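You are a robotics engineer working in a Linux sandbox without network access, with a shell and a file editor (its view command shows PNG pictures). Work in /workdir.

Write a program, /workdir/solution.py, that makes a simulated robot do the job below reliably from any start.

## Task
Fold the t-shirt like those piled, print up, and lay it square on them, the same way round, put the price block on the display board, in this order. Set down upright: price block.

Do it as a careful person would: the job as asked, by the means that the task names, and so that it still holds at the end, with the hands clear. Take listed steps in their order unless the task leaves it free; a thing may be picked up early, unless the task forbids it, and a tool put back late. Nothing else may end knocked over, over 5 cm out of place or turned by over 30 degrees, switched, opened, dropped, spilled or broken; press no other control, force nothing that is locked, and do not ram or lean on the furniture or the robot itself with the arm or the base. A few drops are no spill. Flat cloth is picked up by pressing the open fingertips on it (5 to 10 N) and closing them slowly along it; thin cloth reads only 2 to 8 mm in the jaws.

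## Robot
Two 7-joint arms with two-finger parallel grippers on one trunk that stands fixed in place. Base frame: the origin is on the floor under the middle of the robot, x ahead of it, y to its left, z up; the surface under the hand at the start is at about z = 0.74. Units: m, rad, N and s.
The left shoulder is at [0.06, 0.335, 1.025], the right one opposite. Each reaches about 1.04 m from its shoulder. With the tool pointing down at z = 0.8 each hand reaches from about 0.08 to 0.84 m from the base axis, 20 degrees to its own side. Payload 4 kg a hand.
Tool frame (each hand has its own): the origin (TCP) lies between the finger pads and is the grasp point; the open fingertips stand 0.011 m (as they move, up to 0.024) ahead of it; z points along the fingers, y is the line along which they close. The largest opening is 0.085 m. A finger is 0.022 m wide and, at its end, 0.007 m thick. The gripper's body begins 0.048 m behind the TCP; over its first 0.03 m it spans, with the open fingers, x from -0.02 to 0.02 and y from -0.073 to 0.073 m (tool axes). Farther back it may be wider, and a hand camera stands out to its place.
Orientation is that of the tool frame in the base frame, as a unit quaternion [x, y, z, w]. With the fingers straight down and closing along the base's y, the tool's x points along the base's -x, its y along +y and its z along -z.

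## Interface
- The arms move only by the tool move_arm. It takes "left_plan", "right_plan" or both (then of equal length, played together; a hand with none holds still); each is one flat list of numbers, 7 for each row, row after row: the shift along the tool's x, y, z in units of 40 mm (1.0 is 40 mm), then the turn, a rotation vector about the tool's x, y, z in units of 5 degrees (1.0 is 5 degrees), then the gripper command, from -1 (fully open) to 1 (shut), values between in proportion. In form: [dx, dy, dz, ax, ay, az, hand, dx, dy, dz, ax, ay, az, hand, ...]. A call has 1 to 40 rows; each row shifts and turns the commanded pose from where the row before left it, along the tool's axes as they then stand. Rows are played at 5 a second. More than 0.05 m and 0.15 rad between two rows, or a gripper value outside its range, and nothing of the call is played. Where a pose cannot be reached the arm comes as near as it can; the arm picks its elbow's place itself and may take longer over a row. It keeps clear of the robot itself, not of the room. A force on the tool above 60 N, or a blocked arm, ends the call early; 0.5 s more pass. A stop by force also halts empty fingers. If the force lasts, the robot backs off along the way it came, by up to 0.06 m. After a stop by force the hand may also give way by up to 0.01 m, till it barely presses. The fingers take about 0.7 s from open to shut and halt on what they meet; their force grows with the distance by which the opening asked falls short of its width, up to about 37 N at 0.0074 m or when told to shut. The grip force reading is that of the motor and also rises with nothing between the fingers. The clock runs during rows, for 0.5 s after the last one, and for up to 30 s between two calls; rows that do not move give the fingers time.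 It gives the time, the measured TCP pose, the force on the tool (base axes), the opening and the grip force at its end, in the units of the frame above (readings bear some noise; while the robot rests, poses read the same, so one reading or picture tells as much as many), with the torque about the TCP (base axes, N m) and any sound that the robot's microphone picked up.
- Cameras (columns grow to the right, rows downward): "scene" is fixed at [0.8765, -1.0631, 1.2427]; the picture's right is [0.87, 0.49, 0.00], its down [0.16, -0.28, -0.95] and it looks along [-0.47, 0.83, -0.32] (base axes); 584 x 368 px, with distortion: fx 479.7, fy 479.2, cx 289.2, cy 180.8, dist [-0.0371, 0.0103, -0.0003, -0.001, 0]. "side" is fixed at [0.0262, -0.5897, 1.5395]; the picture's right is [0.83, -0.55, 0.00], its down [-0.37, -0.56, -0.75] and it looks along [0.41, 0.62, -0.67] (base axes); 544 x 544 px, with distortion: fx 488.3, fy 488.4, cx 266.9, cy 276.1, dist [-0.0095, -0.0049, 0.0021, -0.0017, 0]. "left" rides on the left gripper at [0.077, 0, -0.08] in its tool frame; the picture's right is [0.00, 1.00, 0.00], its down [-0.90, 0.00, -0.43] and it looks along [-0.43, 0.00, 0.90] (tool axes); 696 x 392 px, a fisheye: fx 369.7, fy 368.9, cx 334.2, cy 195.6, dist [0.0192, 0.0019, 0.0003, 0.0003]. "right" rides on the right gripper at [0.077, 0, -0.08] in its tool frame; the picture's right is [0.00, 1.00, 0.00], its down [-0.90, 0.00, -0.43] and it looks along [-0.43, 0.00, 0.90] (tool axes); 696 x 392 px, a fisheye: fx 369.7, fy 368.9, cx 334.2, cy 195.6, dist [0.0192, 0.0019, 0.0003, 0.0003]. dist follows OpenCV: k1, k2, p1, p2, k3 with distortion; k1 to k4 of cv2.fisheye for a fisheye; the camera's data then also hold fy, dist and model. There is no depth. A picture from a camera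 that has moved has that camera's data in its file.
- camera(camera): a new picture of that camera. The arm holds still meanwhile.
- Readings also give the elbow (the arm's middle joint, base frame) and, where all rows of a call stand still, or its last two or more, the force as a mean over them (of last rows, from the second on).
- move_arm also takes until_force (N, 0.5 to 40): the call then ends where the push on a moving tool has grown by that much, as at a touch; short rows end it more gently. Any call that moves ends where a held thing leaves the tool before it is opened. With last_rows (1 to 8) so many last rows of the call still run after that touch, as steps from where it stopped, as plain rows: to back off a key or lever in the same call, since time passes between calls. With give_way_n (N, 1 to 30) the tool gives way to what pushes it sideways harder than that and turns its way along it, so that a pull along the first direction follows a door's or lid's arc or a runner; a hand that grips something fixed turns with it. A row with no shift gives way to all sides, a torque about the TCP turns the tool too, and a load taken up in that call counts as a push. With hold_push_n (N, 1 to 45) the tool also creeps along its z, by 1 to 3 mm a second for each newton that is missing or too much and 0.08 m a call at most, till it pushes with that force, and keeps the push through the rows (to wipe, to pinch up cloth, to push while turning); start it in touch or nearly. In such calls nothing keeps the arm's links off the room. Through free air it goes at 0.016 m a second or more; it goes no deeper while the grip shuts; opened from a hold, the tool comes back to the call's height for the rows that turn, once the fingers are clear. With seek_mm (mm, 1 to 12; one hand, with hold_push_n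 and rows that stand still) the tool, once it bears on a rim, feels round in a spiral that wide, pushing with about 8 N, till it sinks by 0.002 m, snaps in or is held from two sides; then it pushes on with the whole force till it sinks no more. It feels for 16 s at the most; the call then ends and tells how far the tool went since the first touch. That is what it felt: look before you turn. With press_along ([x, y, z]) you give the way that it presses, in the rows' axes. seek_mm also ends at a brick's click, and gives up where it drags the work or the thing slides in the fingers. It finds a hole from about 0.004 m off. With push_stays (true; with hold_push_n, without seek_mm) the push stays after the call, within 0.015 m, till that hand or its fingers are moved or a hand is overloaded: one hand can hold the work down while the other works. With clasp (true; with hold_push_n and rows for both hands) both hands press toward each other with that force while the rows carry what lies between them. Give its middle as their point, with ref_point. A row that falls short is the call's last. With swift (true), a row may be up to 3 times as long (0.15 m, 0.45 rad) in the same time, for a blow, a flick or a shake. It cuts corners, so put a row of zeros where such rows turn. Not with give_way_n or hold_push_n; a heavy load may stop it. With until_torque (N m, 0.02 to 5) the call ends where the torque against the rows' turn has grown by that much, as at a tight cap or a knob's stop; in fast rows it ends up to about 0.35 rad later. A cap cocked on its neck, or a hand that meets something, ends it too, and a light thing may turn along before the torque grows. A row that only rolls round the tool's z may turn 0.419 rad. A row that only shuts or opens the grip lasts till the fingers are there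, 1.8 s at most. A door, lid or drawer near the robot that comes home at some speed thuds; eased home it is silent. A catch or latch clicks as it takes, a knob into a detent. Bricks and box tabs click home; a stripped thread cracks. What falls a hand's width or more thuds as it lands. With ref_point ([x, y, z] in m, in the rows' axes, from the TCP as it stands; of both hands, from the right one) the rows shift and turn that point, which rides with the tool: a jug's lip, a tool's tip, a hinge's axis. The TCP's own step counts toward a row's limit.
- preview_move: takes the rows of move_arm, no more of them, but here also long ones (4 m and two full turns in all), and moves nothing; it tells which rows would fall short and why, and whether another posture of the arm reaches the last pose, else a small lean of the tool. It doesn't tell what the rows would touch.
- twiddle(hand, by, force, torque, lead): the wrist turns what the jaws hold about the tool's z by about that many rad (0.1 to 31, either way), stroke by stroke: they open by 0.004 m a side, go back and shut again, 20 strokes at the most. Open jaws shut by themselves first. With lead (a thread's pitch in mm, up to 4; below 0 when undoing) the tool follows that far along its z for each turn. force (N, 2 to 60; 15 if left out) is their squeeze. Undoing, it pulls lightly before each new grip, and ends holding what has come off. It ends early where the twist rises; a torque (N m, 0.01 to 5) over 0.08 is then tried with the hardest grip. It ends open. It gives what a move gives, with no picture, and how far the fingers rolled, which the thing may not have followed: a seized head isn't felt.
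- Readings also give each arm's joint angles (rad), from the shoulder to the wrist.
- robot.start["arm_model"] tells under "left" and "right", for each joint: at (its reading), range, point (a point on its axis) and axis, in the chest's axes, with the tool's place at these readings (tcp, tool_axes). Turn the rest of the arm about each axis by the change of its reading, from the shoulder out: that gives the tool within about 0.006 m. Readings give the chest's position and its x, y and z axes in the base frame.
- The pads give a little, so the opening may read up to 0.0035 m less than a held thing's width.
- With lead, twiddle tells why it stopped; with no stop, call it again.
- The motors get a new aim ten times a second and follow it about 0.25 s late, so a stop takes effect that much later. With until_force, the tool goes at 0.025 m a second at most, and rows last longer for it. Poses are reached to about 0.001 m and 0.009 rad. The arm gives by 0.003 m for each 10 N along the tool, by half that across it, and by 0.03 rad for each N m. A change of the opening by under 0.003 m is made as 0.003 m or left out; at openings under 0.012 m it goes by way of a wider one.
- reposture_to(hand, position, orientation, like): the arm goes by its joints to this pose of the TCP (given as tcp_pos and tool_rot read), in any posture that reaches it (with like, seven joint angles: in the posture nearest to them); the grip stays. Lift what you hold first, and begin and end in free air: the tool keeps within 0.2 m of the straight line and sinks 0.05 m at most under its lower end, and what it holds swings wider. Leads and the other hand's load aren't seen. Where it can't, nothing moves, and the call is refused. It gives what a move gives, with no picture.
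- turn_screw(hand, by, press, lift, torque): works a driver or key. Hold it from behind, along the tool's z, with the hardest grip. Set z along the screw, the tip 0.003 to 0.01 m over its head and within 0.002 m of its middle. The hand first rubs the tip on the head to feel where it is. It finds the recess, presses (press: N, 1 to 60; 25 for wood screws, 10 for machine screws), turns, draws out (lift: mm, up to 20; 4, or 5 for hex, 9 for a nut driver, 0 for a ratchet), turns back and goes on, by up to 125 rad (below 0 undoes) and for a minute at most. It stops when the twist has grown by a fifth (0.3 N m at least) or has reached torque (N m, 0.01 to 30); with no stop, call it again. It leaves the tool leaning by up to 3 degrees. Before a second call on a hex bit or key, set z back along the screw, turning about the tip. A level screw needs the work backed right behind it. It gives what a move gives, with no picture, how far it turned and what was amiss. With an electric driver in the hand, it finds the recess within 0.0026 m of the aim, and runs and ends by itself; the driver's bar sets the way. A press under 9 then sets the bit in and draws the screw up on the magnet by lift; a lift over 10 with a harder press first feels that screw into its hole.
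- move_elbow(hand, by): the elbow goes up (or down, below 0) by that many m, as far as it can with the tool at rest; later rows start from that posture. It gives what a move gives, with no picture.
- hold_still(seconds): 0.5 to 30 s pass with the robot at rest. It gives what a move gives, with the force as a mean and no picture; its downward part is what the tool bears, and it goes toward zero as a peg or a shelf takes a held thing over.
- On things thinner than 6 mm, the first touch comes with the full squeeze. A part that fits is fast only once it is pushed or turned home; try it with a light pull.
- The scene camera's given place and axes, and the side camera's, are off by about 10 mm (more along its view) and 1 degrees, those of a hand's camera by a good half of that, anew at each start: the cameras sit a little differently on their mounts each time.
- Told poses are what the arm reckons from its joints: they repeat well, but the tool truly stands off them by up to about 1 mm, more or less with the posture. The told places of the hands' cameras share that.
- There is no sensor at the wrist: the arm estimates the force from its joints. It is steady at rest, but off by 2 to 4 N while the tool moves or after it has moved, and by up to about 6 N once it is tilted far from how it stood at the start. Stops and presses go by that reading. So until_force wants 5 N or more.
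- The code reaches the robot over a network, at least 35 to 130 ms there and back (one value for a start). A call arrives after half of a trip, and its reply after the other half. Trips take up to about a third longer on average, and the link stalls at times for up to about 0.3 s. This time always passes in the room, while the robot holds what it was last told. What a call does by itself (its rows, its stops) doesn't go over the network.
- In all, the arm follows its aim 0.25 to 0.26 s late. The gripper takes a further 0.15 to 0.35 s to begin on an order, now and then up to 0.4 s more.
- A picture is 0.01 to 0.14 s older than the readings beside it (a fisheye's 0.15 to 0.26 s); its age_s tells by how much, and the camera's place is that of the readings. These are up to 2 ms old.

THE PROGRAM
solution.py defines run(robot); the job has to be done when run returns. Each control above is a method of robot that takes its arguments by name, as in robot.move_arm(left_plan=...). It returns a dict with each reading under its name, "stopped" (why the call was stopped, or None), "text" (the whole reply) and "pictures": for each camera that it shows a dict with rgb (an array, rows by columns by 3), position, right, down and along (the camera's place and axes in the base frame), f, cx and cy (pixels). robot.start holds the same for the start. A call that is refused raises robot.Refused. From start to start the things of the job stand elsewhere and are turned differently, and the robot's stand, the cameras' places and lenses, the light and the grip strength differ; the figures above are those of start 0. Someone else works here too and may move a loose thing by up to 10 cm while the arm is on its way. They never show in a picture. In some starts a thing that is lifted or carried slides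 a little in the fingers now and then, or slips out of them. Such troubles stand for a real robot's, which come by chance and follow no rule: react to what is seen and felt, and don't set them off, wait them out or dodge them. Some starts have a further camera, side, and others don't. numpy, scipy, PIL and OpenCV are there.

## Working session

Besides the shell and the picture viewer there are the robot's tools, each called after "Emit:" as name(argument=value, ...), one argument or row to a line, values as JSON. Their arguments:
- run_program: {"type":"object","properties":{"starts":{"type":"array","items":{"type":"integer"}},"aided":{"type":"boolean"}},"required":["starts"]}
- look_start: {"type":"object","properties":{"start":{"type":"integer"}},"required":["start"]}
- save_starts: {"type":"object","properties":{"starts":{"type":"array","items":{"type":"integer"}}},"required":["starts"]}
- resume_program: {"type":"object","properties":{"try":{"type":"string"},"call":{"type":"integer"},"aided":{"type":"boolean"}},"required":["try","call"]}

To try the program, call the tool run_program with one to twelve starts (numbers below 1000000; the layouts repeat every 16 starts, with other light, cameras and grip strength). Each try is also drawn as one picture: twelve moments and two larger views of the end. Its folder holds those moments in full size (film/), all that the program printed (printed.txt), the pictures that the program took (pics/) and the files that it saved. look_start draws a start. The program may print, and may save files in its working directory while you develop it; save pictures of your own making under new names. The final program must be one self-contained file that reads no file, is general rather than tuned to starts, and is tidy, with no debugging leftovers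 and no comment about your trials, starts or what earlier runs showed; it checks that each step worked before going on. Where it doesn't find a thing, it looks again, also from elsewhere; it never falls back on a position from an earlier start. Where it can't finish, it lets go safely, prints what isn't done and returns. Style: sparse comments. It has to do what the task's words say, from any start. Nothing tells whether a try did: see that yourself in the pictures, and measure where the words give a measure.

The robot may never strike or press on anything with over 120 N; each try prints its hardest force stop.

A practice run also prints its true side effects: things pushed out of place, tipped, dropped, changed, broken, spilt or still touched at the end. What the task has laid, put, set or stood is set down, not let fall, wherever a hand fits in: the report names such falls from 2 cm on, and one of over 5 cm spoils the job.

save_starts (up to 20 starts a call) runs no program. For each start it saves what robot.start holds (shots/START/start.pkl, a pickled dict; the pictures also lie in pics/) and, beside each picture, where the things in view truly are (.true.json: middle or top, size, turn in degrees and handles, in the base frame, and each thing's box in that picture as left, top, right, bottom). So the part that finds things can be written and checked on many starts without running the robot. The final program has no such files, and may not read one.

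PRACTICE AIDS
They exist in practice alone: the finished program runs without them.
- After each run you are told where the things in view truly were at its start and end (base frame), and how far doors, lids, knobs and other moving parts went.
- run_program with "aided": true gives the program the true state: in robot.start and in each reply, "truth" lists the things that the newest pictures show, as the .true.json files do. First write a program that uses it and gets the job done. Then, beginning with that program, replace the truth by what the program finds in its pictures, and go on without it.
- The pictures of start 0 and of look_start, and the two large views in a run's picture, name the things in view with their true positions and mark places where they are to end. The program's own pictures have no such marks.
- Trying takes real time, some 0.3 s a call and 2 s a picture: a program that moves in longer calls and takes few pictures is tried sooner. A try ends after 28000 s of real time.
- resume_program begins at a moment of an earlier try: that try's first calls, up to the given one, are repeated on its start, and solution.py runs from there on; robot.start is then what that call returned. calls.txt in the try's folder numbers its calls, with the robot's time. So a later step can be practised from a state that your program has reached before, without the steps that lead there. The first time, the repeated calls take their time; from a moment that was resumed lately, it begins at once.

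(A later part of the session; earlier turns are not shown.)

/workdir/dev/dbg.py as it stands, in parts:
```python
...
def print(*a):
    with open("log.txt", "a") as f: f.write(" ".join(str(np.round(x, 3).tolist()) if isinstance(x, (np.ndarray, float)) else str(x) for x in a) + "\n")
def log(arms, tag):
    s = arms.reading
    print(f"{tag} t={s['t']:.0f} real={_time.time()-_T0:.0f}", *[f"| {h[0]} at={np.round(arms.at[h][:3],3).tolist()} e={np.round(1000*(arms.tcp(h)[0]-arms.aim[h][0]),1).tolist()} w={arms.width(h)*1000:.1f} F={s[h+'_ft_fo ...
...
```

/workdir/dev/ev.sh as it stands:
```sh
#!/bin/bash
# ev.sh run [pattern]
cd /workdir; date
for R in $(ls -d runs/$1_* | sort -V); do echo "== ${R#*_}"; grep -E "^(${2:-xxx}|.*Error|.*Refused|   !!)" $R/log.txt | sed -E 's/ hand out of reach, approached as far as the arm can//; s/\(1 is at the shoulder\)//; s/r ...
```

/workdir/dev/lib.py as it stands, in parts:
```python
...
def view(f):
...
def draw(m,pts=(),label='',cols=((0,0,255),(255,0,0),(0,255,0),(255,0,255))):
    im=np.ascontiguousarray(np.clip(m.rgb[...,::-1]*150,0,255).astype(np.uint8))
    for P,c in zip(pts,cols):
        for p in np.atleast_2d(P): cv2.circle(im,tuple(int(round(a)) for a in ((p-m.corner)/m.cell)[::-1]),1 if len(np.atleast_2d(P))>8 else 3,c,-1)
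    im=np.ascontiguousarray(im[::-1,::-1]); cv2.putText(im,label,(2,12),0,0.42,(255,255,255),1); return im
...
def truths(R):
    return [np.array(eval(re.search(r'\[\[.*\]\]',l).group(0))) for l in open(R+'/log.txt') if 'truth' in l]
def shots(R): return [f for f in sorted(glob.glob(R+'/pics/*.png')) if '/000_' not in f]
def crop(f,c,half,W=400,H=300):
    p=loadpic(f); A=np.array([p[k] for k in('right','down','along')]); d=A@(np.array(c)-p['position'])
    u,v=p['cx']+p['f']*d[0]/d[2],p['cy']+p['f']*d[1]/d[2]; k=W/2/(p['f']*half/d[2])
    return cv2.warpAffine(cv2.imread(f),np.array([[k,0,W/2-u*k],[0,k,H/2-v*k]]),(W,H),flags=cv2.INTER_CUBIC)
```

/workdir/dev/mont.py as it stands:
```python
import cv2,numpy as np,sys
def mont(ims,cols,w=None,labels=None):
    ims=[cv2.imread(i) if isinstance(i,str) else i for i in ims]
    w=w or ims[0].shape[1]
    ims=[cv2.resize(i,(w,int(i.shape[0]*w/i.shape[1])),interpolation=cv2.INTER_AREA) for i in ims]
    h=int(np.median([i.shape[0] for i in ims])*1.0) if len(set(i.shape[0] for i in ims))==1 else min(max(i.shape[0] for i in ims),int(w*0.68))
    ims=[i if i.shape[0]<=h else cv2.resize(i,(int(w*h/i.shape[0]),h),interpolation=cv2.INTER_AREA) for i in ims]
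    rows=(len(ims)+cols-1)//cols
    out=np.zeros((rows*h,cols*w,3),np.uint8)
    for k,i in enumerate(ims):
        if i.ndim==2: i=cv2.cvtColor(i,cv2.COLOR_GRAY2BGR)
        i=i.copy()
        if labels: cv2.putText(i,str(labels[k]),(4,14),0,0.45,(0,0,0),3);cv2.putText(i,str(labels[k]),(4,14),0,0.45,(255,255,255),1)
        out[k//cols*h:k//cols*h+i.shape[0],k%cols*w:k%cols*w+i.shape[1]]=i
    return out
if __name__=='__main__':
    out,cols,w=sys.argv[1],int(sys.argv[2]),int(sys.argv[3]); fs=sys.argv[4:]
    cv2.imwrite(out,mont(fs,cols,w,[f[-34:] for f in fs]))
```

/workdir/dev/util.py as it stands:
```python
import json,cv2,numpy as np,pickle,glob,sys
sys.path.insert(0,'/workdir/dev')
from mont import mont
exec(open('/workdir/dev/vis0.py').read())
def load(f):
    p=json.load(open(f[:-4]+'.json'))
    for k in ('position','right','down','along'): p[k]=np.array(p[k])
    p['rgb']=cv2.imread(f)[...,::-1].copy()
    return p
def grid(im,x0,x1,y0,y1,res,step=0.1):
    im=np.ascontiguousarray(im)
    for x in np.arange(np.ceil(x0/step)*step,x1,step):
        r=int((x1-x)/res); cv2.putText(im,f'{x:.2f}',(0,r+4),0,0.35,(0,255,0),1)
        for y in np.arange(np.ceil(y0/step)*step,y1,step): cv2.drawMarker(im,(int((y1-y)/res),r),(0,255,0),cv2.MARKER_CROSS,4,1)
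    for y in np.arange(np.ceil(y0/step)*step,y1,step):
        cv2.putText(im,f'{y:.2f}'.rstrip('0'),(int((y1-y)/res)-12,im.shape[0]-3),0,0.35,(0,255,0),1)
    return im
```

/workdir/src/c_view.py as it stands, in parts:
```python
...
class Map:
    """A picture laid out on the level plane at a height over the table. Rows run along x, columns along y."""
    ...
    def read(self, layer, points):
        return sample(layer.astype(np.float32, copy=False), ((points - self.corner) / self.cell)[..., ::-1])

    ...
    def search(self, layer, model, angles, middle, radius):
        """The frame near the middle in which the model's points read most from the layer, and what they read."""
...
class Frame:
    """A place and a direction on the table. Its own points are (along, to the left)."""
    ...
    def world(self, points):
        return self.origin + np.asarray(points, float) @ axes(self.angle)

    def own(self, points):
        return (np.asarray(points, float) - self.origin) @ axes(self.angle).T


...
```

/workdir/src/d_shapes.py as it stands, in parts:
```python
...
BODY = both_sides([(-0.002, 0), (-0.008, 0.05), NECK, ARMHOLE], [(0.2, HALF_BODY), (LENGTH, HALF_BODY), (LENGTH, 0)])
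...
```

```bash
cd /workdir && python3 dev/tops.py 010 2 170 0.58; dev/ev.sh 010 xxx 110
```

```text
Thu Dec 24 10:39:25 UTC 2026
== start0
   !! 4 ['left: row 8: the arm would meet the other arm; short by 0.041 m and 0.0 rad)'] [0.871, 0.946, -0.618
   !! 5 ['right: row 1'] [0.869, 0.944, -0.618, 0.827, 0.747, 1.426, -1.37] [0.099, 0.991, 1.316, 1.054, -0.94
   !! 6 ['left: row 1: the arm would meet the other arm; short by 0.037 m and 0.0 rad)'] [0.869, 0.944, -0.618
   !! 7 ['right: row 1'] [0.869, 0.944, -0.618, 0.826, 0.747, 1.426, -1.37] [0.099, 0.991, 1.316, 1.054, -0.94
   !! 8 ['right: row 1: the arm would meet the other arm; short by 0.044 m and 0.0 rad)'] [0.869, 0.944, -0.61
ValueError: zero-size array to reduction operation maximum which has no identity
== start4
== start5
== start6
   !! 43 ['right: row 9: the arm would meet the other arm; short by 0.004 m and 0.017 rad)', 'stopped in row 9
   !! 44 ['right: row 3: the arm would meet the other arm; short by 0.035 m and 0.0 rad)'] [0.403, 1.637, -0.2
   !! 45 ['left: row 1: the arm would meet the other arm; short by 0.03 m and 0.0 rad)', 'right hand out of re
== start7
   !! 4 ['left: row 8: the arm would meet the other arm; short by 0.014 m and 0.0 rad)'] [1.051, 0.913, -0.789
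   !! 5 ['left: row 1: the arm would meet the other arm; short by 0.041 m and 0.0 rad)'] [1.051, 0.916, -0.787
   !! 23 ['stopped in right hand): the force on the tool passed its limit at 74 N '] [0.049, 0.408, -0.143, 1.
== start8
== start9
   !! 33 ['stopped in left hand): the held thing left the tool; the commanded pose is now the measured one'] [
== start11
   !! 60 ['right: row 11: joint 6, 7 at its end ; short by 0.041 m and 0.07 rad)'] [-1.545, 0.511, -1.323, 2.1
== start13
== start14
== start15
   !! 4 ['left: row 8: the arm would meet the other arm; short by 0.047 m and 0.0 rad)'] [0.892, 0.958, -0.78,
== start16
   !! 4 ['left: row 9: the arm would meet the other arm; short by 0.044 m and 0.0 rad)'] [0.906, 0.925, -0.503
```

View /tmp/m1.jpg

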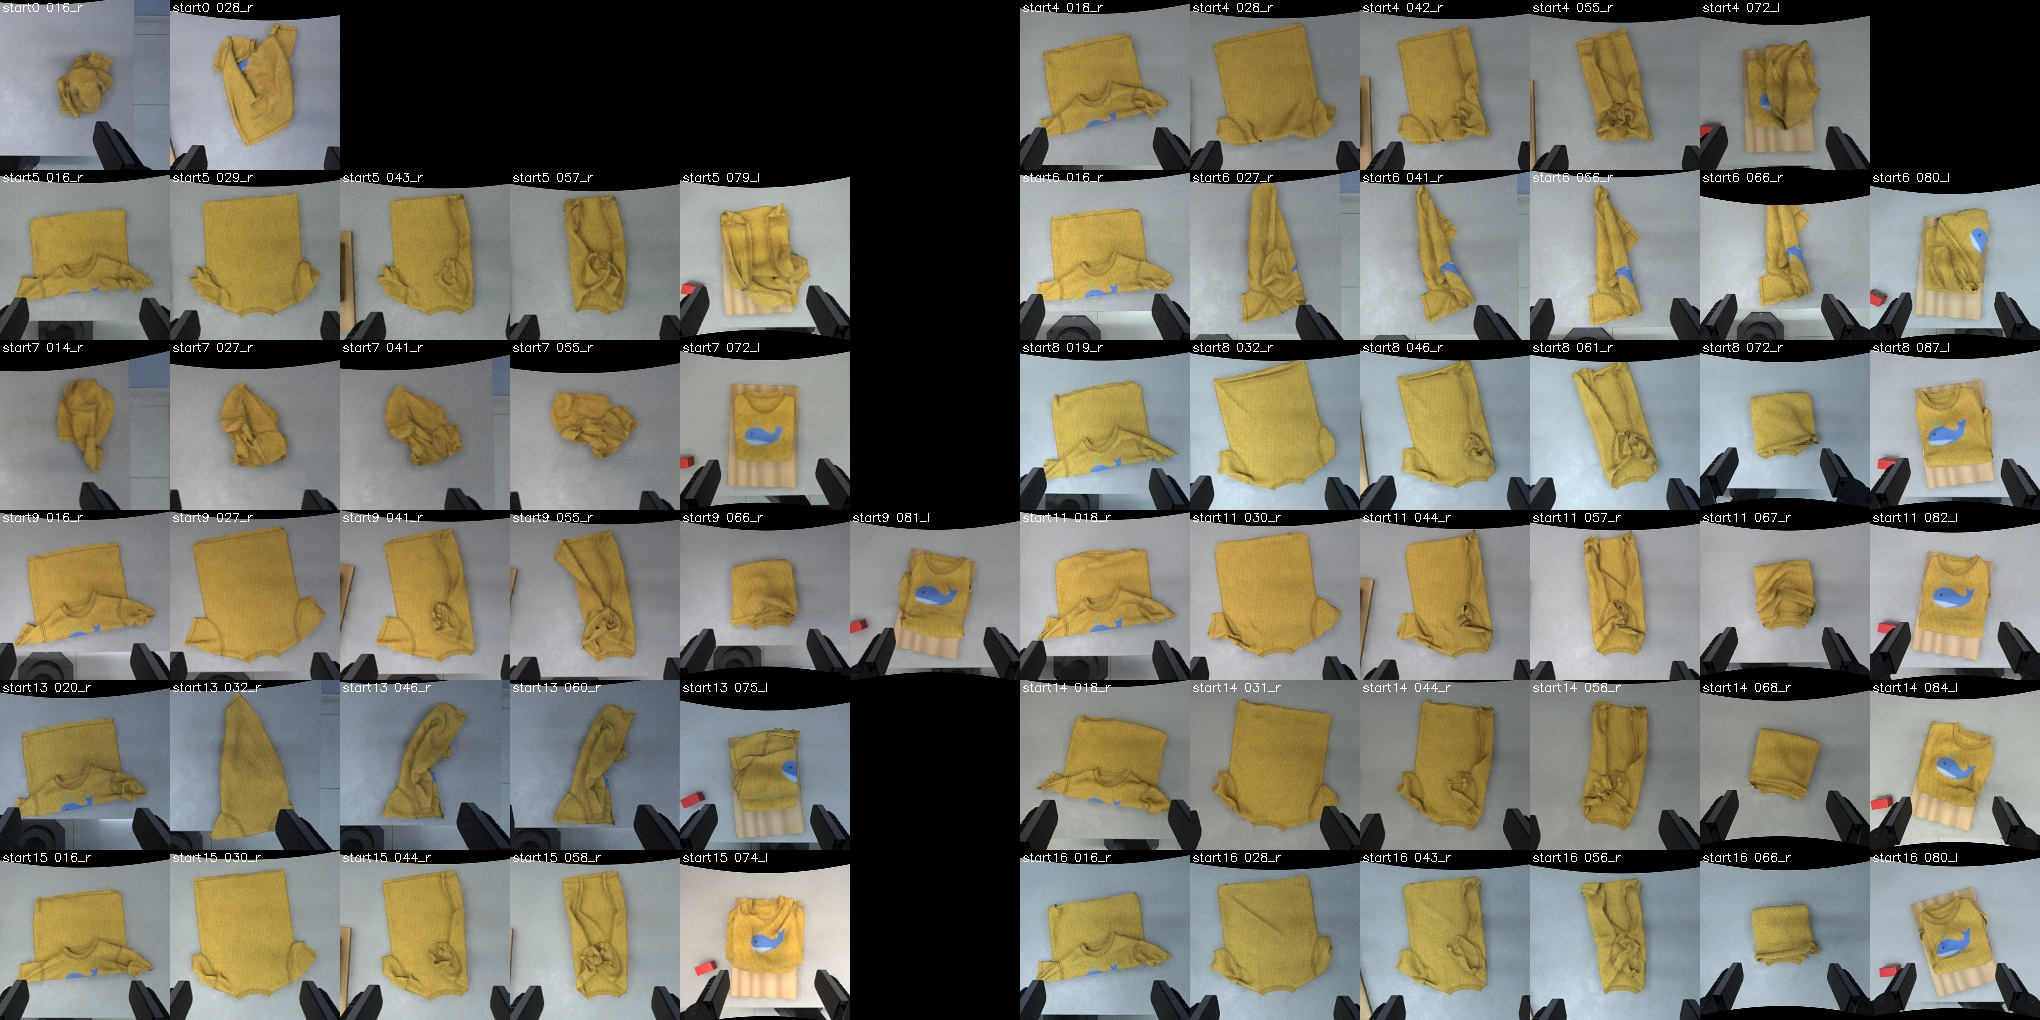

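```bash
cd /workdir && cat > /tmp/a.py <<'E'
exec(open('/workdir/dev/lib.py').read())
ims=[];lab=[]
for k in (8,9,11,14,16):
    R=f'runs/010_start{k}'; fs=shots(R); tr=truths(R)
    ims.append(crop(fs[3],tr[3][2:].mean(0),0.22,330,330))
    ims.append(draw(Map(view(fs[4]),tr[4][:,:2].mean(0)-[0.05,0],0.264,0.007,0.0016))[:330,:330])
    ims.append(draw(Map(view(fs[6]),tr[6][:,:2].mean(0)-[0.05,0],0.231,0.007,0.0014))[:330,:330])
    for i in (-4,-1): ims.append(crop(fs[i],tr[i].mean(0),0.19,330,330))
    ims.append(draw(Map(view(fs[-2]),tr[-2][:,:2].mean(0)-[0.03,0],0.165,0.07,0.001))[:330,:330])
    print(k,[l.split()[-1] for l in open(R+'/log.txt') if 'truth' in l][-6:])
cv2.imwrite('/tmp/m1.jpg',mont(ims,6))
E
python3 /tmp/a.py; for k in 6 13; do grep -E "^pinch" runs/010_start$k/log.txt | sed -n 3p | cut -c1-130; done; grep -E "^(pinch|folded|   !!)" runs/010_start9/log.txt | sed -n 8,10p | cut -c1-130;  grep -E "^(survey|   !!)" runs/010_start{0,7}/log.txt -m2 | cut -c1-330
```

```text
8 ['0.791', '0.788', '1.041', '0.836', '0.835', '0.835']
9 ['0.794', '0.79', '1.049', '0.841', '0.839', '0.839']
11 ['0.787', '0.801', '1.035', '0.833', '0.835', '0.835']
14 ['0.783', '0.781', '1.038', '0.837', '0.838', '0.838']
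16 ['0.781', '0.788', '1.041', '0.834', '0.836', '0.836']
pinch t=45 real=371 | l at=[0.802, -0.044, 0.0] e=[-0.9, 1.3, 1.2] w=0.0 F=[-3.9, -1.5, 3.6] el=1.14 o=[14, -27, -63] | r at=[0.82
pinch t=59 real=351 | l at=[0.678, -0.11, 0.0] e=[1.5, 1.9, 1.3] w=0.0 F=[0.1, -1.1, 2.9] el=1.17 o=[6, -14, -66] | r at=[0.728, -
pinch t=91 real=746 | l at=[0.846, -0.054, 0.0] e=[0.3, -0.7, 2.1] w=0.0 F=[0.3, -1.4, 3.9] el=1.12 o=[36, -1, -1] | r at=[0.583, 
   !! 33 ['stopped in row 3 (left hand): the held thing left the tool; the commanded pose is now the measured one'] [0.709, 1.3, 0
folded t=92 real=754 | l at=[0.854, -0.091, 0.039] e=[0.0, 0.0, 0.0] w=0.0 F=[-0.8, -2.9, 0.6] el=1.14 o=[39, -7, -1] | r at=[0.58
runs/010_start0/log.txt:survey t=4 real=4 | l at=[0.444, 0.256, 0.305] e=[0.6, 0.0, 0.2] w=85.1 F=[0.8, -1.7, 0.7] el=1.44 o=[25, 0, 0] | r at=[0.486, -0.367, 0.225] e=[-0.9, -0.2, -0.4] w=85.1 F=[-2.1, -1.6, 0.2] el=1.44 o=[25, 0, 0]
runs/010_start0/log.txt:   !! 4 ['left hand out of reach, approached as far as the arm can: row 8 (row 8: the arm would meet the other arm; short by 0.041 m and 0.0 rad)'] [0.871, 0.946, -0.618, 0.824, 0.747, 1.428, -1.37] [0.099, 0.991, 1.316, 1.054, -0.949, 1.655, -1.103]
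runs/010_start7/log.txt:survey t=4 real=4 | l at=[0.386, 0.188, 0.305] e=[-0.3, 0.1, 0.4] w=85.1 F=[-0.5, 2.7, 0.1] el=1.44 o=[25, 0, 0] | r at=[0.351, -0.439, 0.225] e=[-0.7, -0.0, -0.2] w=85.1 F=[-0.9, -1.2, 0.0] el=1.44 o=[21, 1, 0]
runs/010_start7/log.txt:   !! 4 ['left hand out of reach, approached as far as the arm can: row 8 (row 8: the arm would meet the other arm; short by 0.014 m and 0.0 rad)'] [1.051, 0.913, -0.789, 0.955, 0.969, 1.477, -1.606] [-0.068, 0.707, 1.072, 1.435, -0.621, 1.361, -1.258]
```

View /tmp/m1.jpg

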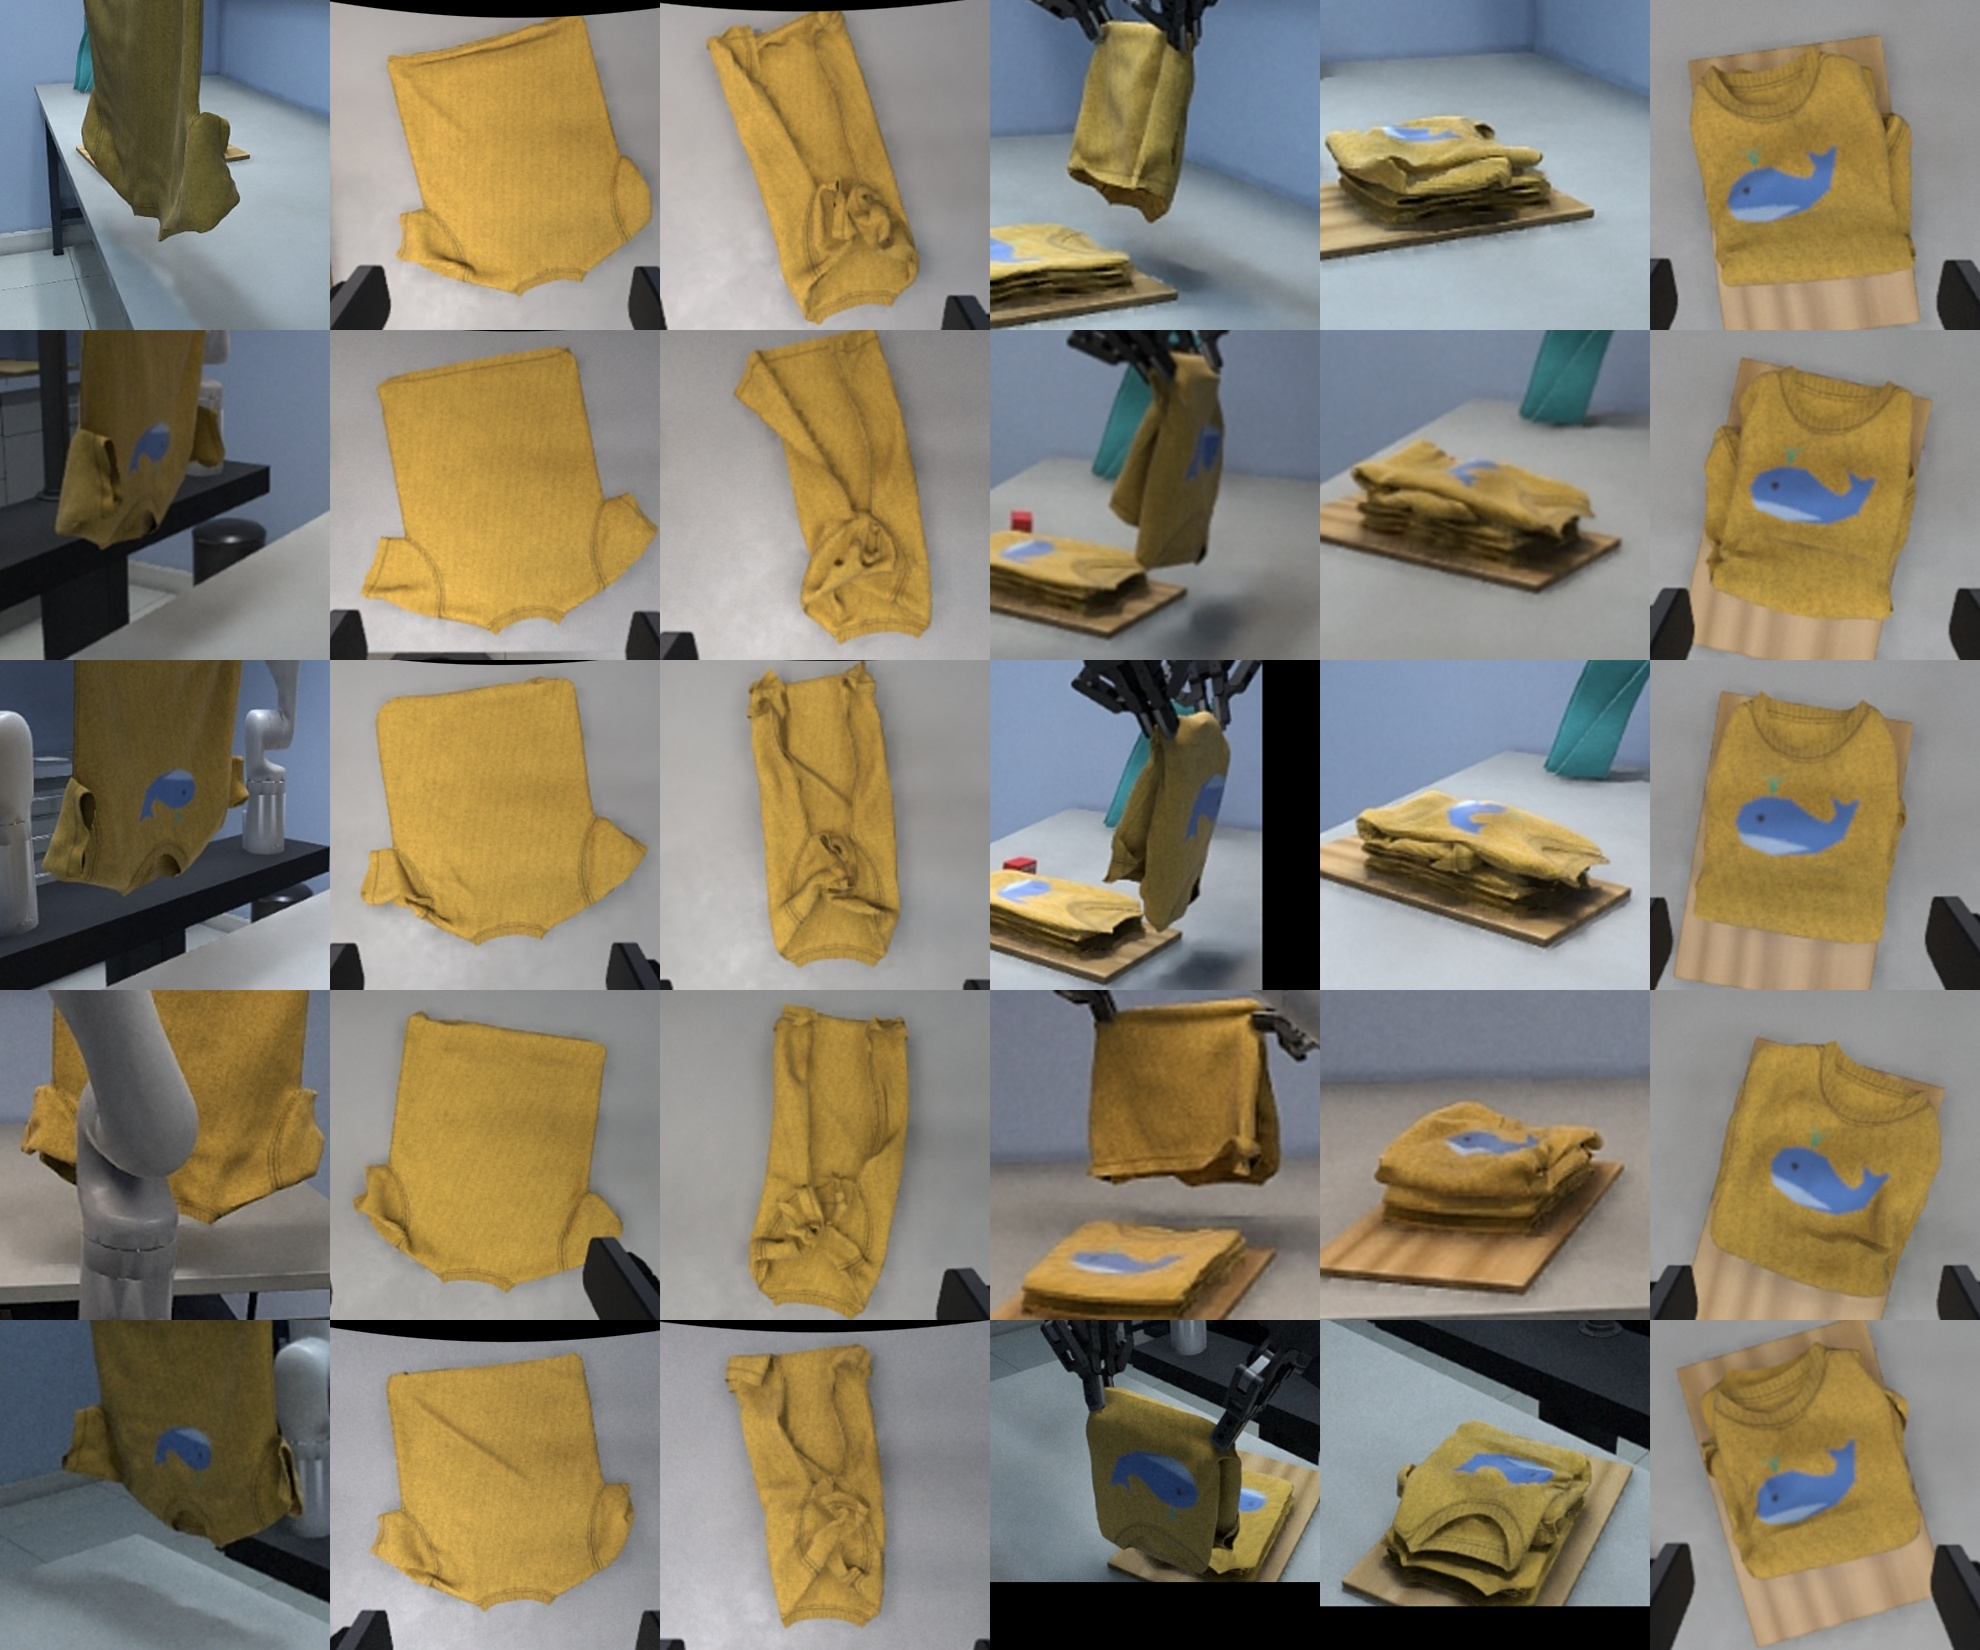

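```bash
cd /workdir && cat >> dev/lib.py <<'E'
def truths5(R):
    out=[]
    for l in open(R+'/log.txt'):
        if 'truth' in l:
            m=re.search(r'(\[\[.*\]\]) (\[.*\]) (\S+) (\S+)',l); out.append((np.array(eval(m.group(1))+[eval(m.group(2))]),float(m.group(4))))
    return out
def frame(R,tag):
    m=re.findall(tag+r' (\[.*?\]) (\S+)',open(R+'/log.txt').read())[-1]; return Frame(eval(m[0]),float(m[1]))
E
cat > /tmp/a.py <<'E'
exec(open('/workdir/dev/lib.py').read())
ims=[]
for k in (8,9,11,14,16):
    R=f'runs/010_start{k}'; fs=shots(R); tr=truths5(R); F=frame(R,'flat'); G=frame(R,'pile')
    for i,fr in ((4,F),(6,F),(8,F),(9,G),(-1,G)): print(k,i,(fr.own(tr[i][0][:,:2])*1000).astype(int).tolist())
    print([l for l in open(R+'/log.txt') if l.startswith('packet')], [re.findall(r'w=([\d.]+)',l) for l in open(R+'/log.txt') if l.startswith(('folded','half','carry'))])
    ims.append(draw(Map(view(fs[8]),F.world([0.11,0]),0.16,0.012,0.001),[tr[8][0][:,:2],F.world(BODY)])[:320,:320])
    ims.append(crop(fs[7],[*F.world([0.3,0]),0.75],0.18,320,320))
cv2.imwrite('/tmp/m1.jpg',mont(ims[::2]+ims[1::2],5))
E
python3 /tmp/a.py
```

```text
8 4 [[406, 165], [397, -128], [98, -142], [102, 209], [-4, 3]]
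8 6 [[411, 45], [389, -71], [123, -81], [113, -15], [4, -5]]
8 8 [[23, 38], [28, -103], [107, -77], [118, -19], [12, 8]]
8 9 [[132, 57], [119, -85], [138, -49], [148, 5], [152, 9]]
8 -1 [[73, 66], [27, -93], [-12, -47], [-2, 9], [98, 24]]
['packet [-0.007, -0.122] [0.223, 0.104]\n'] [['34.8', '2.0'], ['34.8', '2.0'], ['2.8', '35.2'], ['3.6', '35.2'], ['1.6', '2.4'], ['9.2', '8.4']]
9 4 [[410, 153], [419, -160], [101, -233], [82, 231], [0, -11]]
9 6 [[383, 133], [421, -22], [123, 5], [141, -4], [14, -7]]
9 8 [[39, 106], [37, -59], [123, 10], [119, -1], [15, -5]]
9 9 [[135, 88], [132, -63], [154, 1], [131, -15], [172, -17]]
9 -1 [[46, 108], [39, -84], [12, 6], [0, -9], [115, -4]]
['packet [-0.004, -0.11] [0.227, 0.122]\n'] [['34.9', '3.2'], ['34.9', '2.2'], ['0.0', '35.3'], ['2.5', '35.3'], ['2.2', '2.9'], ['6.8', '7.6']]
11 4 [[364, 122], [364, -131], [90, -224], [84, 202], [-7, -3]]
11 6 [[394, 57], [380, -71], [121, 2], [121, -13], [11, 4]]
11 8 [[47, 63], [62, -95], [122, 3], [116, -19], [13, 1]]
11 9 [[134, 63], [116, -95], [164, 7], [138, -9], [164, 10]]
11 -1 [[45, 62], [28, -100], [20, 2], [6, -8], [119, 2]]
['packet [-0.004, -0.104] [0.229, 0.099]\n'] [['33.6', '3.5'], ['33.6', '2.6'], ['2.6', '35.5'], ['3.2', '35.5'], ['2.6', '1.6'], ['6.7', '5.8']]
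14 4 [[427, 147], [406, -138], [121, -201], [110, 193], [13, -8]]
14 6 [[427, 61], [418, -34], [178, 19], [138, 26], [32, -6]]
14 8 [[50, 63], [46, -59], [182, 12], [140, 20], [37, -12]]
14 9 [[134, 101], [120, -95], [140, 6], [143, 60], [169, -38]]
14 -1 [[88, 102], [37, -92], [23, 10], [29, 54], [114, -30]]
['packet [0.0, -0.121] [0.219, 0.097]\n'] [['35.5', '2.9'], ['35.5', '1.9'], ['2.4', '35.3'], ['2.9', '35.3'], ['1.9', '4.1'], ['3.6', '6.5']]
16 4 [[358, 137], [349, -129], [119, -181], [117, 190], [-2, 1]]
16 6 [[340, 49], [340, -91], [153, 6], [163, -55], [13, 11]]
16 8 [[47, 70], [38, -115], [158, 11], [162, -47], [17, 5]]
16 9 [[147, 77], [123, -109], [154, 13], [145, -36], [160, -7]]
16 -1 [[34, 92], [24, -108], [-38, 15], [-51, -36], [82, 8]]
['packet [-0.0, -0.11] [0.207, 0.108]\n'] [['34.0', '3.6'], ['34.0', '3.2'], ['2.4', '35.2'], ['3.2', '35.2'], ['2.4', '3.2'], ['6.0', '7.6']]
```

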